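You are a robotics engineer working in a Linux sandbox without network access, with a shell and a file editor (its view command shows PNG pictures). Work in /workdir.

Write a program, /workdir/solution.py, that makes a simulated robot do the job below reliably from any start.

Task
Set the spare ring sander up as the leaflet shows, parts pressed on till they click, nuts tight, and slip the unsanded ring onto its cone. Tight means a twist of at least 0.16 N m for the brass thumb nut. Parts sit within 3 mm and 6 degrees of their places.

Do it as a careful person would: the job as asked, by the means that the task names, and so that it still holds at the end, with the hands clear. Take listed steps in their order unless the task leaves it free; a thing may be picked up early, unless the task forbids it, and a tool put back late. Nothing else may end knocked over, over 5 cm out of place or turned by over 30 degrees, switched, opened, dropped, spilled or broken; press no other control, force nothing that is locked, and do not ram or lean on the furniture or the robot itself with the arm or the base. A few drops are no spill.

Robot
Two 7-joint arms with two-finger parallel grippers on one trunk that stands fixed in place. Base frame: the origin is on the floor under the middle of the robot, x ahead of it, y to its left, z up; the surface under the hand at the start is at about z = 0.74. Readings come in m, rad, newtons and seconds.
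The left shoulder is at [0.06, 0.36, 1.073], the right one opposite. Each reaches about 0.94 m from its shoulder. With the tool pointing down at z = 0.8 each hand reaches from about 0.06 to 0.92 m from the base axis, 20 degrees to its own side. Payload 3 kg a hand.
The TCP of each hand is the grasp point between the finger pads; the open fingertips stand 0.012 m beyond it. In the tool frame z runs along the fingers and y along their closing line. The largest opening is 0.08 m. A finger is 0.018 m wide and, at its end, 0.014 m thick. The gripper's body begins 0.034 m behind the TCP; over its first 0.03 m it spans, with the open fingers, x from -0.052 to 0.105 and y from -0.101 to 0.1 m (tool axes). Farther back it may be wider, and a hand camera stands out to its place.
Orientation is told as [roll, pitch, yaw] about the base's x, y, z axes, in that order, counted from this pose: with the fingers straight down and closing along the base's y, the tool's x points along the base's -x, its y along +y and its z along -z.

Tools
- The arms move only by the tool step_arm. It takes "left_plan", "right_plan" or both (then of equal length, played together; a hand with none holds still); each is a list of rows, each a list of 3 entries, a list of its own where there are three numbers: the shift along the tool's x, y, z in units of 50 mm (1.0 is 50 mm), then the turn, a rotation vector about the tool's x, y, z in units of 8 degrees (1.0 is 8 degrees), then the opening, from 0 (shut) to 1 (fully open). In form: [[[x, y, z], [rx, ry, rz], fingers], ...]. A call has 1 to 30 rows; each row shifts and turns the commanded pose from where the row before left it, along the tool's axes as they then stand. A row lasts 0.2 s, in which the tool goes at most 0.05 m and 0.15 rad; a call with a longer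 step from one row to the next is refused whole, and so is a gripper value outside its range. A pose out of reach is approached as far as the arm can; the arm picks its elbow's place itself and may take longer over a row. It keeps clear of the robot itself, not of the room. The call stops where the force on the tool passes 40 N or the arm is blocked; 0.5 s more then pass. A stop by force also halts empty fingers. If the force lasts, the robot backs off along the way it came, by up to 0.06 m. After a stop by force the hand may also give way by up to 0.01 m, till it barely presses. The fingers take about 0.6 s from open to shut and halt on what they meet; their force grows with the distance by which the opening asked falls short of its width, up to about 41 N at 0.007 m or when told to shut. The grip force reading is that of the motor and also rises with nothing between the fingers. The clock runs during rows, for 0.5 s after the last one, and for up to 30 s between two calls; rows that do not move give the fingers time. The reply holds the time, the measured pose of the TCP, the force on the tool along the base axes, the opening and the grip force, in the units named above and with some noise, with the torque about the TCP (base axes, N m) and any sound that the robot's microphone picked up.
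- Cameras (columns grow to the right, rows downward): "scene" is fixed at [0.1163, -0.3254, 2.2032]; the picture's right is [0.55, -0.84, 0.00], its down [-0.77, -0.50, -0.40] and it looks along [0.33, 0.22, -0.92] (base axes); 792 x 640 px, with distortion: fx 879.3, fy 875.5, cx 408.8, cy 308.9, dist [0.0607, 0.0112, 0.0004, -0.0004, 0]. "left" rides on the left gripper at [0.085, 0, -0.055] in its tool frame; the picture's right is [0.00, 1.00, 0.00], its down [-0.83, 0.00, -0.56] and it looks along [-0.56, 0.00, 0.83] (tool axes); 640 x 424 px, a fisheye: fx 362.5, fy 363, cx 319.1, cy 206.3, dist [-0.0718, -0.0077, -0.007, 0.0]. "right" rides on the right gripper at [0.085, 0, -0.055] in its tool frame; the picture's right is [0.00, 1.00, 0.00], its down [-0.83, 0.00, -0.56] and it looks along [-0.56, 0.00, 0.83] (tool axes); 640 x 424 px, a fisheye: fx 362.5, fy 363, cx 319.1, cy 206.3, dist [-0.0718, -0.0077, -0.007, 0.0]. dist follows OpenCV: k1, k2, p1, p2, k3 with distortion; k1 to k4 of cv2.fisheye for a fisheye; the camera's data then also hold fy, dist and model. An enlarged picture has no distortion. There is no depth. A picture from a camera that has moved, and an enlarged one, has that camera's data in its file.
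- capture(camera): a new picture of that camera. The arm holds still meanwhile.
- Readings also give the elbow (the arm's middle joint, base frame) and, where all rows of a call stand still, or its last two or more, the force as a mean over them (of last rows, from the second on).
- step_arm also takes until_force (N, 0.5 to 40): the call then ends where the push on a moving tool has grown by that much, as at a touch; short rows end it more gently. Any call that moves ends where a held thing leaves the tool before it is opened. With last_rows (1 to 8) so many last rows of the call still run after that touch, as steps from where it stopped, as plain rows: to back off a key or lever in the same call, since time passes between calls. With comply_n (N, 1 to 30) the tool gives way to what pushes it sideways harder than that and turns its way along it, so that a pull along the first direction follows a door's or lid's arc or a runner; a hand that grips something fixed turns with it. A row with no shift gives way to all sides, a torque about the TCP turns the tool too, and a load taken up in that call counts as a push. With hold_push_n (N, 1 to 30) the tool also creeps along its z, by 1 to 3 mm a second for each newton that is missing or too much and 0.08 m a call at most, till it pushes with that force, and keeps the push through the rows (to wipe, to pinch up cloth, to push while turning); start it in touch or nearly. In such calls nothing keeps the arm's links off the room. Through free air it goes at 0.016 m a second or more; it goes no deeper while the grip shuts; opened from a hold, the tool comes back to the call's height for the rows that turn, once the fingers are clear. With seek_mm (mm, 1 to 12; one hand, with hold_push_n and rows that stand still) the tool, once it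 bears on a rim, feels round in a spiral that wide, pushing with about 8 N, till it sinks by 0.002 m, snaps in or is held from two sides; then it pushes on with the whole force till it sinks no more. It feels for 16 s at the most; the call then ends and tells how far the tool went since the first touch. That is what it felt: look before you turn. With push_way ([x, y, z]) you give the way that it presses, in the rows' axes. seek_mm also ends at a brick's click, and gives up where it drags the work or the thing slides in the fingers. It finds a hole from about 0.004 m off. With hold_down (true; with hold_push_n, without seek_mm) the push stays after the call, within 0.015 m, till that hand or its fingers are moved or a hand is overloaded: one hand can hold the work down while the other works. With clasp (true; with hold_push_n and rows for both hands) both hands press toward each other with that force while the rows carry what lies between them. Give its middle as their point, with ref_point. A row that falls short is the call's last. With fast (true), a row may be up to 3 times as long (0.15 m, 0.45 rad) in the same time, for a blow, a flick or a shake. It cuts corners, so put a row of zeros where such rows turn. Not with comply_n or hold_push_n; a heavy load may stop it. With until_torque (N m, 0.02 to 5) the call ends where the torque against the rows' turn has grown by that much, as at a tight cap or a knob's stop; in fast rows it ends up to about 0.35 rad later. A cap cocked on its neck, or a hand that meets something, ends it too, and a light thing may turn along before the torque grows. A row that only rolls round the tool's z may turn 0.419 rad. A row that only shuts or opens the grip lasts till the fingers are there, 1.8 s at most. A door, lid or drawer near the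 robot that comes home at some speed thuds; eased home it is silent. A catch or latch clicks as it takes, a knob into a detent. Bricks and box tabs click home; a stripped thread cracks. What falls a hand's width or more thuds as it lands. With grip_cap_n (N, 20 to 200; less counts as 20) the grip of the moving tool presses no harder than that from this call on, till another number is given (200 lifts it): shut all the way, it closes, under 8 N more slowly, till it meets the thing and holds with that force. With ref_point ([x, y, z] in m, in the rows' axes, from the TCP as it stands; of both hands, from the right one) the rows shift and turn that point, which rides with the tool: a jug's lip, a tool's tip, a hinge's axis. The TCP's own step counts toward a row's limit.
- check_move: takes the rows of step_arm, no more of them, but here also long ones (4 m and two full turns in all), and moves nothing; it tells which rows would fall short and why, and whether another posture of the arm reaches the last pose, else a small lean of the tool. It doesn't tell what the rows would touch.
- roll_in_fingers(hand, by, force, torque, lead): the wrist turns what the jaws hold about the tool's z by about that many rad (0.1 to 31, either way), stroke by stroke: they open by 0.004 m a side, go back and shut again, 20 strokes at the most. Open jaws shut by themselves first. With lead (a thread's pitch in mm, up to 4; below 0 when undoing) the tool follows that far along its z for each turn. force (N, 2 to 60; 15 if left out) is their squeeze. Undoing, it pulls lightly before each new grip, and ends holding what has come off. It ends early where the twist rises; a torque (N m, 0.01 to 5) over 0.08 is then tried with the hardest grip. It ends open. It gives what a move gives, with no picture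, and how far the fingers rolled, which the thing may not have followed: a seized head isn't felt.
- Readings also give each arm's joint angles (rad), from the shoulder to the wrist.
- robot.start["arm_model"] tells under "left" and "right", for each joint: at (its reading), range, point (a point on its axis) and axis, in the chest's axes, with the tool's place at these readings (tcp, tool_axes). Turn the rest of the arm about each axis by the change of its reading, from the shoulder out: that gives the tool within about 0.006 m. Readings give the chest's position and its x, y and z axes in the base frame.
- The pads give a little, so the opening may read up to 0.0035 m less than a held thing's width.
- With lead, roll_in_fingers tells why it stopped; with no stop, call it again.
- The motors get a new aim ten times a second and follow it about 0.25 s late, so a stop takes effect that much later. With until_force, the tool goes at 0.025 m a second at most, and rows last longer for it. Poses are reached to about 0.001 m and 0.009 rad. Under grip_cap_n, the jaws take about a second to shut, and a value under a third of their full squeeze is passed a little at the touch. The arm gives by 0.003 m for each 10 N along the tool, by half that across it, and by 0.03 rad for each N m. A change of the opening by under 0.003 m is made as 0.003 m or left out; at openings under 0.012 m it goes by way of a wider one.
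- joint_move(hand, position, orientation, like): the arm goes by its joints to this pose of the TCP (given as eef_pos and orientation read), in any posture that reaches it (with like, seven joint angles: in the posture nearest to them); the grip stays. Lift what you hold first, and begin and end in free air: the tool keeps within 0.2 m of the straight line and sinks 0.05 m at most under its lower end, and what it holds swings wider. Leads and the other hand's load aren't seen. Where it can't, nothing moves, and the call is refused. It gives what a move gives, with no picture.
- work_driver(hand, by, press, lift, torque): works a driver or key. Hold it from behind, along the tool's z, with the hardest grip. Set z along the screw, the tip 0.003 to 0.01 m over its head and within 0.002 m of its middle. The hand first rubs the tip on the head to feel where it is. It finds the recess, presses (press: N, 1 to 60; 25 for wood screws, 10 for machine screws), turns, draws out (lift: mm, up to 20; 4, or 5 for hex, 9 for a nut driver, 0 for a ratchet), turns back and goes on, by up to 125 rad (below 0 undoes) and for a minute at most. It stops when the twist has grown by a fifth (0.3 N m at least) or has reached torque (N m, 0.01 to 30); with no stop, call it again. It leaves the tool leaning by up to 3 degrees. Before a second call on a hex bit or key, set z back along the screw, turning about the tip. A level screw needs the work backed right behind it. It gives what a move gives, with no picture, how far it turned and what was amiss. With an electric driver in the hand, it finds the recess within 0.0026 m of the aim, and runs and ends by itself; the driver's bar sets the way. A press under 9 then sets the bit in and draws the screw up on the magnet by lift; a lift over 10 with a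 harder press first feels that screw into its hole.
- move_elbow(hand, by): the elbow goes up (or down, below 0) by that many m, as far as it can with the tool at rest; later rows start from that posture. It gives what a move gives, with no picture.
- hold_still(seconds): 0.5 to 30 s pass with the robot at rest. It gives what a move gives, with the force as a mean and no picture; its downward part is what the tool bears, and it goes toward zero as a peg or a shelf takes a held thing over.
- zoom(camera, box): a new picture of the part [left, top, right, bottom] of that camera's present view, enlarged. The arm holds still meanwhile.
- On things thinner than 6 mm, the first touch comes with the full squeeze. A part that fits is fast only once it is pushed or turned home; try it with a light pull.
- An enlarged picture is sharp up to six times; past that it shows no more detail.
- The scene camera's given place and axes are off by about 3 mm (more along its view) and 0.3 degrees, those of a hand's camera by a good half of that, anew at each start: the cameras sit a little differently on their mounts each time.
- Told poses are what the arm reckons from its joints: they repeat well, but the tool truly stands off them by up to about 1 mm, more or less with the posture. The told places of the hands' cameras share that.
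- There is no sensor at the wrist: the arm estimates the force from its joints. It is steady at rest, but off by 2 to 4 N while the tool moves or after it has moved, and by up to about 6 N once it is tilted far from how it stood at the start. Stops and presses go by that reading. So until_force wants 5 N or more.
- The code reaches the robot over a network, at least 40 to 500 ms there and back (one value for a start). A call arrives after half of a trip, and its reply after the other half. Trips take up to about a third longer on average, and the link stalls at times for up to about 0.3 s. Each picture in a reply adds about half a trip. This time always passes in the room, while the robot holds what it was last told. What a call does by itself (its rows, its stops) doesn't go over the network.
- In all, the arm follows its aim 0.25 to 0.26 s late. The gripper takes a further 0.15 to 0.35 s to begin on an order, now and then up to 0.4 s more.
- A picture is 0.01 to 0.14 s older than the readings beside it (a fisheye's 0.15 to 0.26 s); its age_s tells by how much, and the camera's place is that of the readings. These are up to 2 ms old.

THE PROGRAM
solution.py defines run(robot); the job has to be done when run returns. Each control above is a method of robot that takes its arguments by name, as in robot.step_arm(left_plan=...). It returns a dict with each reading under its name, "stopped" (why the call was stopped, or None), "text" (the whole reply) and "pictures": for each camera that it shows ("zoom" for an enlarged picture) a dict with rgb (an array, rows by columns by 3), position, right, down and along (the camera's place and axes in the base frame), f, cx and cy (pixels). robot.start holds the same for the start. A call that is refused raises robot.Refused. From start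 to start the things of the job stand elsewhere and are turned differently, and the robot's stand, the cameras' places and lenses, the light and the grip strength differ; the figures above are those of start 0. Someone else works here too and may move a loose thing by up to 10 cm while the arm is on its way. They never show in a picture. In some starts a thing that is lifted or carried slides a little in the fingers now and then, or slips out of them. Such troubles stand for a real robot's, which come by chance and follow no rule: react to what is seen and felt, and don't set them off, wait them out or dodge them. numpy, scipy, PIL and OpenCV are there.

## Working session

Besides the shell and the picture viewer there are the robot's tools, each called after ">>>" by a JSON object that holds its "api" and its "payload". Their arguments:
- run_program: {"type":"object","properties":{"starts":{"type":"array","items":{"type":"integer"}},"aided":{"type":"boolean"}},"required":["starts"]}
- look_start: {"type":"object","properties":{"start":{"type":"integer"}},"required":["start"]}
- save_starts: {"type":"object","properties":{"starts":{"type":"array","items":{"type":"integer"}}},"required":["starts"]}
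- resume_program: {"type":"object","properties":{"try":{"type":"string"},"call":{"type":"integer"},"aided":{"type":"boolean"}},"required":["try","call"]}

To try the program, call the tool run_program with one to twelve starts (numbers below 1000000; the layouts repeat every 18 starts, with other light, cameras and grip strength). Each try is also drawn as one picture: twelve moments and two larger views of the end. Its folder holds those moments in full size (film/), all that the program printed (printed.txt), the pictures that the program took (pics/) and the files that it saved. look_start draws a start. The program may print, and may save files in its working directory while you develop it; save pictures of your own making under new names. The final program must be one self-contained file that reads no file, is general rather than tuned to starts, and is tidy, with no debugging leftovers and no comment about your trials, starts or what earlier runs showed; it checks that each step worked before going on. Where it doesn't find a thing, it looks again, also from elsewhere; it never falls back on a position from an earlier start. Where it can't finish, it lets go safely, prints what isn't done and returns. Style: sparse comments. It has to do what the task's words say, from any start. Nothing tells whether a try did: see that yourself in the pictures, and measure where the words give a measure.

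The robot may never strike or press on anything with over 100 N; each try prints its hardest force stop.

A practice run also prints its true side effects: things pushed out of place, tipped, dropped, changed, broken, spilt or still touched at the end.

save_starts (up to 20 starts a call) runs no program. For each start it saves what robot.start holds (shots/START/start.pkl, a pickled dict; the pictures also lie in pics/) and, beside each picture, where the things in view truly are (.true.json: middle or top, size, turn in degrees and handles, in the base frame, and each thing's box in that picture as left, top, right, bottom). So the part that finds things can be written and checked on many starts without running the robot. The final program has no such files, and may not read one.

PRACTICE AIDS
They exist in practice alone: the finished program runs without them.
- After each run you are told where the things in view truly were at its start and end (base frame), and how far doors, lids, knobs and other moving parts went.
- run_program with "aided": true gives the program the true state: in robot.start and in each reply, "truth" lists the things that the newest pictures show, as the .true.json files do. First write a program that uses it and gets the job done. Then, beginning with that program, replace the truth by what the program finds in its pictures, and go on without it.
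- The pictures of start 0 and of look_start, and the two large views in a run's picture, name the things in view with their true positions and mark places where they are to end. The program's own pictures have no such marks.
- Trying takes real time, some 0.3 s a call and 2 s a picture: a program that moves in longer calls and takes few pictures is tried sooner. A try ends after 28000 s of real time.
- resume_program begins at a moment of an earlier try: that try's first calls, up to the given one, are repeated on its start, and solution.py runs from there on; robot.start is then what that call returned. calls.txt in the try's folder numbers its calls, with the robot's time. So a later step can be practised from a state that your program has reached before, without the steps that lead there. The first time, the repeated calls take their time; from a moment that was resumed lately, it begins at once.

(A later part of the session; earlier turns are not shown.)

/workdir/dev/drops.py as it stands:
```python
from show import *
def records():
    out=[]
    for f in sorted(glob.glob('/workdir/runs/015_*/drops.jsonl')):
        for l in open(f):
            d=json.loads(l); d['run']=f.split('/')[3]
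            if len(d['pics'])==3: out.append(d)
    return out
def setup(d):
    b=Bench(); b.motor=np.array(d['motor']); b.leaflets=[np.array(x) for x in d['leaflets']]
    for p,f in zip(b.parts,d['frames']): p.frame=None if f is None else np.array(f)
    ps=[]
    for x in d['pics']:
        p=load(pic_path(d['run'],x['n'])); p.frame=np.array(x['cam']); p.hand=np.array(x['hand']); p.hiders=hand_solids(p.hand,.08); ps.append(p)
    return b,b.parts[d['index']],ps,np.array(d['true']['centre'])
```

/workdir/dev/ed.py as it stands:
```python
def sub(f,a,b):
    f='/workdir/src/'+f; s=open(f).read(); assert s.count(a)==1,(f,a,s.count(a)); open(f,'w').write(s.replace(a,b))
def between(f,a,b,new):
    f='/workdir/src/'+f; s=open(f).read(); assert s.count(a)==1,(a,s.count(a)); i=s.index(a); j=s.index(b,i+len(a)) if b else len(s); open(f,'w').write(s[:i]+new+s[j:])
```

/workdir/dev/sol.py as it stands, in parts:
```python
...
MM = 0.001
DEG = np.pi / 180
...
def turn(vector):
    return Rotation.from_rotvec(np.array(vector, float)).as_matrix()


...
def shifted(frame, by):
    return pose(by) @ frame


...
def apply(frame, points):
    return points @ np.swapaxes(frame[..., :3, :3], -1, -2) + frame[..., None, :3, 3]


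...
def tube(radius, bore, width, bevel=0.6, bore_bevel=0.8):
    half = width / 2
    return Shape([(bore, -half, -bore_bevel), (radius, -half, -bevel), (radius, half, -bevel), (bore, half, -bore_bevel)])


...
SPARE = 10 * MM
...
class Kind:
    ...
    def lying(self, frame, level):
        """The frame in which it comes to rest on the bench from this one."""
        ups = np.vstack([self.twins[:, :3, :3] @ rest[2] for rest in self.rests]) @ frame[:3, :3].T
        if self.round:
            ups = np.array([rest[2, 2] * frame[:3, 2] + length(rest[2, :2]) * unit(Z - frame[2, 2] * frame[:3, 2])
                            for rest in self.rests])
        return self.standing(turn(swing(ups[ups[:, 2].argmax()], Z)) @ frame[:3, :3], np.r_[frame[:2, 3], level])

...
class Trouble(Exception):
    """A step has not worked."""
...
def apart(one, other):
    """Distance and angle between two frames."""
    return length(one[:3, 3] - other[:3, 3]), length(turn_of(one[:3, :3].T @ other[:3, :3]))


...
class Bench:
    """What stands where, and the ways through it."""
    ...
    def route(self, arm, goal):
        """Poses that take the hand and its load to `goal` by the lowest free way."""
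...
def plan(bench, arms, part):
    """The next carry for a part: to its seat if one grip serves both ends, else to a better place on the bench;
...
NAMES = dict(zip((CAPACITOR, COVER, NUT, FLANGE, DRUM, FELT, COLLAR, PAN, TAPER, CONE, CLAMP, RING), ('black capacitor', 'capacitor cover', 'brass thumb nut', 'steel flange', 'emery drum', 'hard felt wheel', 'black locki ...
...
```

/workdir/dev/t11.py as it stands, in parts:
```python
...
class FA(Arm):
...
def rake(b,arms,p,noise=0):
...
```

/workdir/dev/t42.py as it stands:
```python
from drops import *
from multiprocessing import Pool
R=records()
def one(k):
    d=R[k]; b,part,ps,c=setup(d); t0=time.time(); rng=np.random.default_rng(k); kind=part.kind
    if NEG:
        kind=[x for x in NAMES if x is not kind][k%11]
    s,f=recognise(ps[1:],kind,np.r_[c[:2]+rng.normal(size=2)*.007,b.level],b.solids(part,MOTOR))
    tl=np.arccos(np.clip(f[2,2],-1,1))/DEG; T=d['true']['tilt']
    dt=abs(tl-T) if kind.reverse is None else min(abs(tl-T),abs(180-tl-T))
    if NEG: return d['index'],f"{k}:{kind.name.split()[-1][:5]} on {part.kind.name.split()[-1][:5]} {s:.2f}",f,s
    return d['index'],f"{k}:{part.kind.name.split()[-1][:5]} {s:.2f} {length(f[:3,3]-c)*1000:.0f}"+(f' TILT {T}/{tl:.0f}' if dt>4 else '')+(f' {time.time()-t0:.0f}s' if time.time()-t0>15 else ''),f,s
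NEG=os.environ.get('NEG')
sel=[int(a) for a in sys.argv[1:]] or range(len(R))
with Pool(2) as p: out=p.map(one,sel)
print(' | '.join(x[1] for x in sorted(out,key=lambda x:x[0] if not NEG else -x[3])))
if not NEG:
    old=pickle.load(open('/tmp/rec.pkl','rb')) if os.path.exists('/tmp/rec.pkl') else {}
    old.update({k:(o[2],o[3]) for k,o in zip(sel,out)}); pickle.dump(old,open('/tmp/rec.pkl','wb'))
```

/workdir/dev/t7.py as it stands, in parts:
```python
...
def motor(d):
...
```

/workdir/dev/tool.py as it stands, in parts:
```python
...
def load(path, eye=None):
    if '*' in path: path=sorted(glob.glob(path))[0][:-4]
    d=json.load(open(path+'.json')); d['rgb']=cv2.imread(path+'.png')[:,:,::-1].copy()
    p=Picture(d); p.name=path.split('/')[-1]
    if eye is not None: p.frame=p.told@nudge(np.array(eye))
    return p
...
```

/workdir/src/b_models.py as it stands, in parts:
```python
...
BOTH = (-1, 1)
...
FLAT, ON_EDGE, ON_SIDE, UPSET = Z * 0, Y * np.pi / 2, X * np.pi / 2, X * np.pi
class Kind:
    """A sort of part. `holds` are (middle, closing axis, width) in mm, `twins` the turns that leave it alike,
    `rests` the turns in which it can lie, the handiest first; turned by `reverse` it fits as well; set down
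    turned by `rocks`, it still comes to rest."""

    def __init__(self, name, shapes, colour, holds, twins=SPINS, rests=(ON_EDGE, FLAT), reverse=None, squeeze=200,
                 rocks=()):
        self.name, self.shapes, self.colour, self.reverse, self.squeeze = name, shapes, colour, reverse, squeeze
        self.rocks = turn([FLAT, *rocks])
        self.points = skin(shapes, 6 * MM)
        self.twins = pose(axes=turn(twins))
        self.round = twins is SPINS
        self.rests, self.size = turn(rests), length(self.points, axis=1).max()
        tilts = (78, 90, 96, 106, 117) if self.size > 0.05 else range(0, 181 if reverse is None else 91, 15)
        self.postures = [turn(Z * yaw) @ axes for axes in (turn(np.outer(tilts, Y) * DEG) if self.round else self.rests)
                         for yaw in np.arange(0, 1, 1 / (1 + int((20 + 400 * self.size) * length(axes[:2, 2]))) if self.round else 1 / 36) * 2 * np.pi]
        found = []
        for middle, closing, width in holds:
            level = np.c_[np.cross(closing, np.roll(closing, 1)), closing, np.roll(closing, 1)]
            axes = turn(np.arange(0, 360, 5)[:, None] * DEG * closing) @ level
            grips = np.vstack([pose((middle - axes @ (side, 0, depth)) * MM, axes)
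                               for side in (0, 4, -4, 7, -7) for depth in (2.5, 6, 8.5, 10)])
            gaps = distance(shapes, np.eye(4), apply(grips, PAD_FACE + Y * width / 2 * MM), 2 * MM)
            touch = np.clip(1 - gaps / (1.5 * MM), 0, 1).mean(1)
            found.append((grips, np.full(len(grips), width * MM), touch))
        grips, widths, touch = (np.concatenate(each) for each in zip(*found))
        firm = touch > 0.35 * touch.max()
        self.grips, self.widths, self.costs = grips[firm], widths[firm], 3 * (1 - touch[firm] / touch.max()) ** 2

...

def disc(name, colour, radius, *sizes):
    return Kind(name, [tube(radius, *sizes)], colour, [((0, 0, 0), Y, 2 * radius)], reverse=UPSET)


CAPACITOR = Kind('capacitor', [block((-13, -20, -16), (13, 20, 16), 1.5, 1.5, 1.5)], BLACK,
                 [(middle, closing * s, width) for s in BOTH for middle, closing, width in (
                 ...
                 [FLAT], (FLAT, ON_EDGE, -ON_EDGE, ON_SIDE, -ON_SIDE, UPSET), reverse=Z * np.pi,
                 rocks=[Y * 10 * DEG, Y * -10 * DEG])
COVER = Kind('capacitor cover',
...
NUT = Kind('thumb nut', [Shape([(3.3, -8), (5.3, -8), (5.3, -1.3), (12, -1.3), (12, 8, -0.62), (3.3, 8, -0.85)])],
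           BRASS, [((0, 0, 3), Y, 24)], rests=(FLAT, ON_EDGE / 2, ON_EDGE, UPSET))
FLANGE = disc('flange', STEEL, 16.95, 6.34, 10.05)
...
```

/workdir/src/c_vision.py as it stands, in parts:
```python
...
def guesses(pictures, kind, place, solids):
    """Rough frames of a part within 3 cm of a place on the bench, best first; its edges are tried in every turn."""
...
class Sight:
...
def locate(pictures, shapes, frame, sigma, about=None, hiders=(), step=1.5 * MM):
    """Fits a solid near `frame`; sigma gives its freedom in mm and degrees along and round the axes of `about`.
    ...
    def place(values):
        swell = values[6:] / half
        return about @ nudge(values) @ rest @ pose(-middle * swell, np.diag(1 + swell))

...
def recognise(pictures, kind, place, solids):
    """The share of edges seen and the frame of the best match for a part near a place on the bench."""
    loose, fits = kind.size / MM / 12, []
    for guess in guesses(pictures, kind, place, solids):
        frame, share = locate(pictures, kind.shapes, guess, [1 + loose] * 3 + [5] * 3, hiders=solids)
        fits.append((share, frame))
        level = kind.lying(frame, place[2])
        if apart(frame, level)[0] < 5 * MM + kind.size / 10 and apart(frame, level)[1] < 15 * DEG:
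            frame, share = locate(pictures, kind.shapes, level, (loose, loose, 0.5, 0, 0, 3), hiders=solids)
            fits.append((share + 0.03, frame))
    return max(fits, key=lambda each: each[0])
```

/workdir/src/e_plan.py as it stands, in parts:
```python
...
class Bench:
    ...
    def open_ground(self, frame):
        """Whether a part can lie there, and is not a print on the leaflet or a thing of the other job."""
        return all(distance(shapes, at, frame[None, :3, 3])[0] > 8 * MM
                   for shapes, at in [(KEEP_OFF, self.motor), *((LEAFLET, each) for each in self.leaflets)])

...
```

View /tmp/m.png

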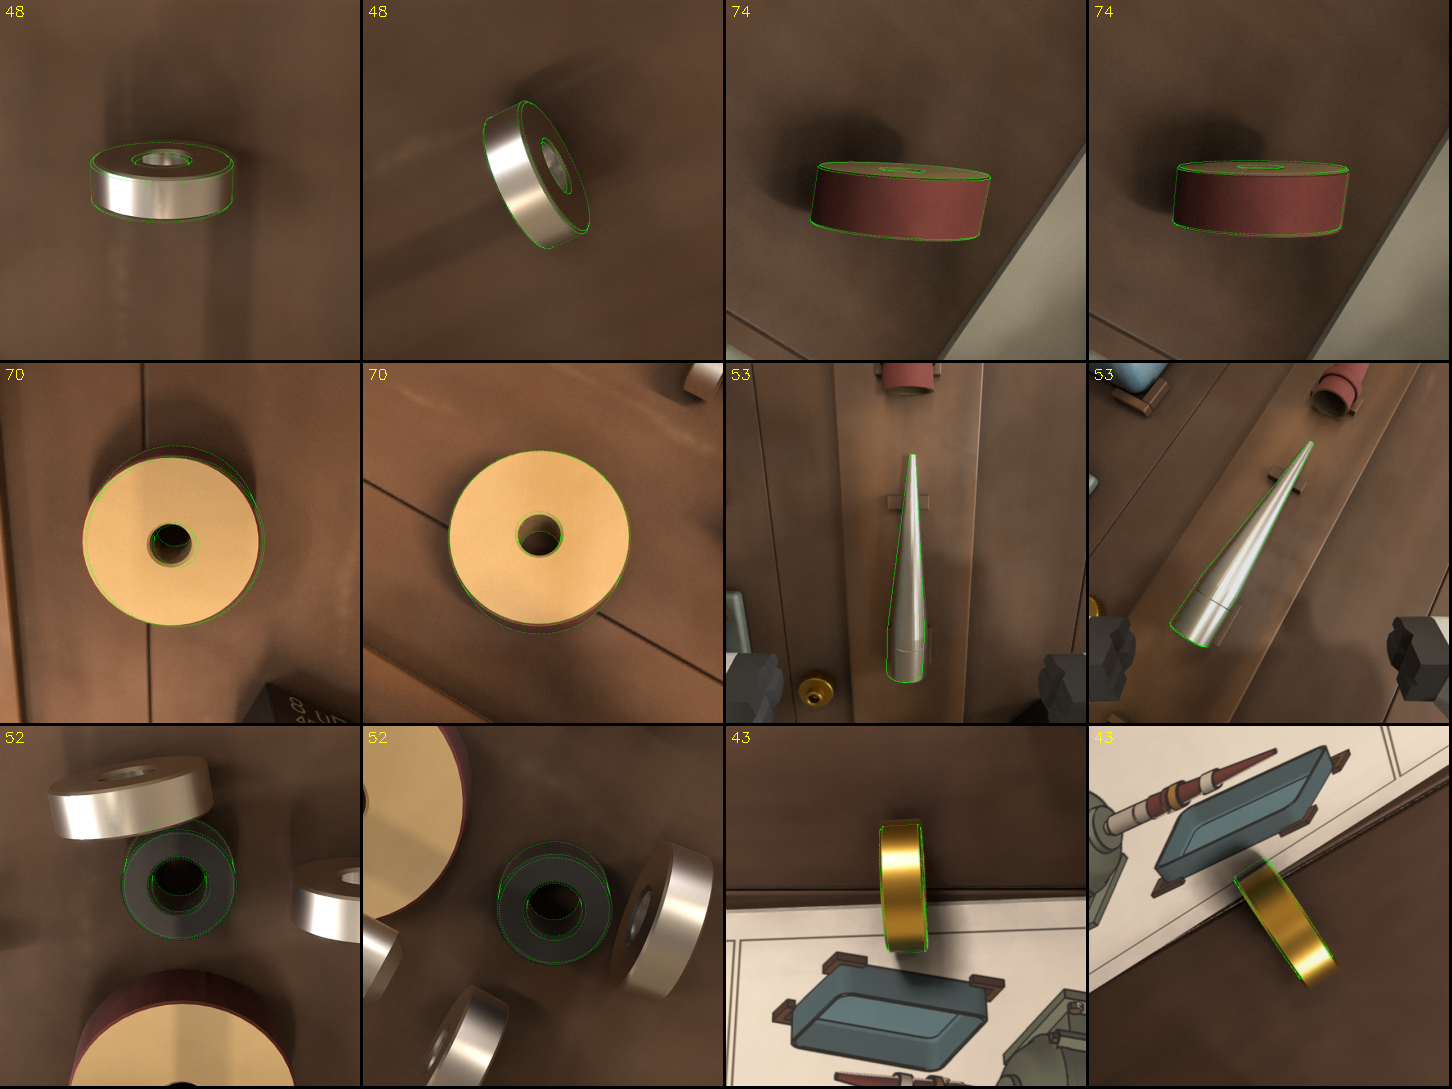

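```bash
cd /workdir/dev; cat > t44.py <<'E'
from drops import *
import t11
from t11 import FA,desc
from multiprocessing import Pool
R=records(); F=pickle.load(open('/tmp/rec.pkl','rb'))
def scene(k):
    d=R[k]; b=Bench(); b.motor=np.array(d['motor']); b.leaflets=[np.array(x) for x in d['leaflets']]; i=d['index']
    for j,p in enumerate(b.parts):
        p.placed=j<i; p.frame=b.motor@p.seat.frame if j<i else None if p.seat.pocket is None else b.motor@p.seat.pocket
    p=b.parts[i]; p.frame=F[k][0].copy(); return b,p
def one(k):
    b,p=scene(k); arms=[FA(1),FA(-1)]; t0=time.time()
    s=f"{k}:{p.kind.name.split()[-1][:5]} {' '.join('%d'%x for x in (p.frame-b.motor)[:3,3]*1000)} t{R[k]['true']['tilt']}:"; ok=0
    try:
        for _ in range(7):
            m=plan(b,arms,p)
            if not m:
                if R[k]['index']>=10: raise Trouble('no grip')
                s+=' rake'+str(t11.rake(b,arms,p,0).count('@')); continue
            a=m.arm; arms.sort(key=lambda x:x is not a); s+=' carry'
            a.gap=a.opening=m.width+SPARE; b.route(a,m.source[-1]); a.pose=m.source[-1]; a.load=p; a.grip=m.grip; a.opening=m.width; p.frame=None
            b.route(a,shifted(m.target[0],p.seat.way*(p.seat.depth+.014)+p.seat.aside) if m.seated else m.target[-1])
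            a.load=None; a.pose=m.target[-1]; p.frame=m.frame if m.seated else p.kind.lying(m.frame,b.level)
            if m.seated: ok=1; break
        else: s+=' ENDLESS'
    except Trouble as e: s+=f' TROUBLE {e}'
    return ok,R[k]['index'],s+(f' [{time.time()-t0:.0f}s]' if time.time()-t0>20 else '')
if __name__=='__main__':
    sel=[int(a) for a in sys.argv[1:]] or [k for k in range(len(R)) if k not in (31,73)]
    with Pool(2) as p: out=p.map(one,sel,1)
    print(sum(o[0] for o in out),len(out))
    print(' | '.join(o[2] for o in sorted(out) if not o[0] or not o[2].endswith(': carry')))
E
export OMP_NUM_THREADS=1 OPENBLAS_NUM_THREADS=1; time python t44.py
```

```text
75 92
11:cover 251 265 19 t0: TROUBLE no rake | 58:nut -121 151 7 t180: rake2 TROUBLE no rake [37s] | 47:nut -110 14 8 t180: rake4 TROUBLE no rake [108s] | 3:flang -92 178 5 t0: rake2 TROUBLE no rake [65s] | 74:drum 172 -71 26 t90: TROUBLE no rake | 52:colla 0 211 2 t180: rake1 TROUBLE no rake | 28:taper -87 -154 8 t95: TROUBLE no grip | 91:cone -1 -305 9 t96: TROUBLE no grip | 43:ring 102 -300 10 t90: TROUBLE no grip | 55:ring -1 -271 14 t90: TROUBLE no grip | 80:ring 81 -522 14 t90: TROUBLE no grip | 8:ring 36 -204 5 t0: TROUBLE no grip | 92:ring 44 -228 3 t180: TROUBLE no grip | 20:ring 25 -271 10 t90: TROUBLE no grip | 44:ring 31 -182 8 t180: TROUBLE no grip | 67:ring 23 -277 10 t90: TROUBLE no grip | 9:ring 27 -329 10 t90: TROUBLE no grip | 0:capac -44 147 12 t90: carry carry carry | 10:capac -95 147 10 t90: carry carry carry | 21:capac 62 294 12 t90: carry carry | 29:capac -18 364 13 t90: carry carry carry | 34:capac -225 367 20 t90: carry carry carry | 45:capac -273 53 14 t90: carry carry | 57:capac 7 233 15 t0: carry carry carry | 68:capac -37 143 14 t180: rake2 carry carry carry [29s] | 83:capac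 -103 449 12 t90: carry carry | 30:nut 20 72 11 t90: rake2 carry carry [34s] | 46:nut -9 112 7 t44: rake1 carry | 36:nut 103 208 11 t90: carry carry | 13:flang -175 272 11 t180: rake1 carry | 87:drum 268 219 26 t90: rake2 carry | 89:flang 240 166 4 t180: rake1 carry | 17:colla -7 154 5 t0: rake1 carry | 63:colla 144 375 13 t90: rake1 carry | 90:colla -28 74 11 t22: rake3 carry [25s] | 79:cone -69 -280 8 t97: carry carry
real	4m48.761s
user	8m9.024s
sys	0m1.576s
```

```bash
cd /workdir/dev; python - <<'E'
from ed import *
between('c_vision.py','''    loose, fits = kind.size''',None,'''    loose = kind.size / MM / 12
    frame, share = max((locate(pictures, kind.shapes, guess, [1 + loose] * 3 + [5] * 3, hiders=solids)
                        for guess in guesses(pictures, kind, place, solids)), key=lambda each: each[1])
    level, lift = kind.lying(frame, place[2]), apply(frame, kind.points)[:, 2].min() - place[2]
    if apart(frame, level)[1] < 8 * DEG and lift < 4 * MM:
        return share, locate(pictures, kind.shapes, level, (loose, loose, 0.3, 0, 0, 2), hiders=solids)[0]
    return share, shifted(frame, Z * max(0, -lift))
''')
between('b_models.py','def disc(name','CAPACITOR = ','''def disc(name, colour, radius, bore, width, *bevels):
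    holds = [((0, 0, 0), Y, 2 * radius), *(((radius - 6, 0, 0), Z * s, width) for s in BOTH)]
    return Kind(name, [tube(radius, bore, width, *bevels)], colour, holds, reverse=UPSET, rocks=7)


''')
sub('b_models.py',"rocks=()):","rocks=0):")
sub('b_models.py',"turn([FLAT, *rocks])","turn([FLAT] + [Y * s * rocks * DEG for s in BOTH if rocks])")
sub('b_models.py',"rocks=[Y * 10 * DEG, Y * -10 * DEG])","rocks=10)")
sub('b_models.py',"turned by `rocks`, it still","tilted by `rocks` degrees, it still")
sub('b_models.py',"rests=(FLAT, ON_EDGE / 2, ON_EDGE, UPSET))","rests=(FLAT, ON_EDGE / 2, ON_EDGE, UPSET), rocks=7)")
sub('e_plan.py',"frame[None, :3, 3])[0] > 8 * MM","frame[None, :3, 3])[0] > 0")
E
python - <<'E'
from tool import *
for k in NAMES: print(k.name,[(w*1000,int((k.widths==w).sum()),k.costs[k.widths==w].min().round(2),np.median(k.costs[k.widths==w]).round(2)) for w in np.unique(k.widths)],len(k.postures))
E
export OMP_NUM_THREADS=1 OPENBLAS_NUM_THREADS=1; python t42.py 52 43 72 46 45 8 92 44 48 74 70 28 47;  time python t44.py 58 47 3 52 28 91 43 55 80 8 92 20 44 67 9
```

```text
capacitor [(np.float64(26.000000000000004), 9708, np.float64(0.0), np.float64(0.01)), (np.float64(32.0), 5760, np.float64(0.0), np.float64(0.0)), (np.float64(40.0), 10928, np.float64(0.0), np.float64(0.14))] 216
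capacitor cover [(np.float64(42.0), 1660, np.float64(0.0), np.float64(0.0)), (np.float64(46.800000000000004), 5760, np.float64(0.0), np.float64(0.0))] 144
thumb nut [(np.float64(24.0), 1440, np.float64(0.0), np.float64(0.23))] 202
flange [(np.float64(10.050000000000002), 2808, np.float64(0.0), np.float64(0.11)), (np.float64(33.9), 432, np.float64(0.91), np.float64(1.01))] 121
emery drum [(np.float64(20.0), 2752, np.float64(0.0), np.float64(0.07)), (np.float64(53.8), 1276, np.float64(0.2), np.float64(0.81))] 140
felt wheel [(np.float64(14.0), 2744, np.float64(0.0), np.float64(0.09)), (np.float64(47.88), 760, np.float64(0.51), np.float64(0.94))] 131
locking collar [(np.float64(14.0), 2848, np.float64(0.0), np.float64(0.11)), (np.float64(25.9), 1200, np.float64(0.3), np.float64(0.88))] 114
dust pan [(np.float64(2.8), 11520, np.float64(0.0), np.float64(0.0))] 36
steel taper [(np.float64(23.0), 2770, np.float64(0.0), np.float64(0.15))] 232
sandpaper cone [(np.float64(27.0), 1416, np.float64(0.0), np.float64(0.33))] 207
clamp ring [(np.float64(9.000000000000002), 2628, np.float64(0.0), np.float64(0.19)), (np.float64(28.64), 1440, np.float64(0.01), np.float64(0.32))] 115
unsanded ring [(np.float64(12.050000000000002), 2820, np.float64(0.25), np.float64(0.64)), (np.float64(22.34), 1440, np.float64(0.0), np.float64(0.35))] 112
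45:capac 0.79 2 | 46:nut 0.81 2 | 72:nut 0.95 2 | 47:nut 0.68 2 | 48:flang 0.54 1 | 74:drum 0.52 2 | 70:drum 0.58 2 | 52:colla 0.82 1 | 28:taper 0.63 1 | 43:ring 0.87 4 | 8:ring 0.88 3 | 92:ring 0.84 1 | 44:ring 0.90 5
2 15
58:nut -121 151 7 t180: rake2 TROUBLE no rake [39s] | 47:nut -109 13 8 t180: rake4 TROUBLE no rake [92s] | 3:flang -92 178 5 t0: rake2 TROUBLE no rake | 28:taper -87 -154 8 t95: TROUBLE no grip | 91:cone -1 -305 9 t96: TROUBLE no grip | 43:ring 102 -299 14 t90: TROUBLE no grip | 55:ring -1 -271 14 t90: TROUBLE no grip | 80:ring 81 -522 14 t90: TROUBLE no grip | 8:ring 36 -204 5 t0: TROUBLE no grip | 92:ring 44 -228 4 t180: TROUBLE no grip | 20:ring 25 -271 10 t90: TROUBLE no grip | 44:ring 31 -183 6 t180: TROUBLE no grip | 67:ring 23 -277 10 t90: TROUBLE no grip | 9:ring 27 -329 10 t90: carry carry
real	1m34.086s
user	2m55.442s
sys	0m0.862s
```

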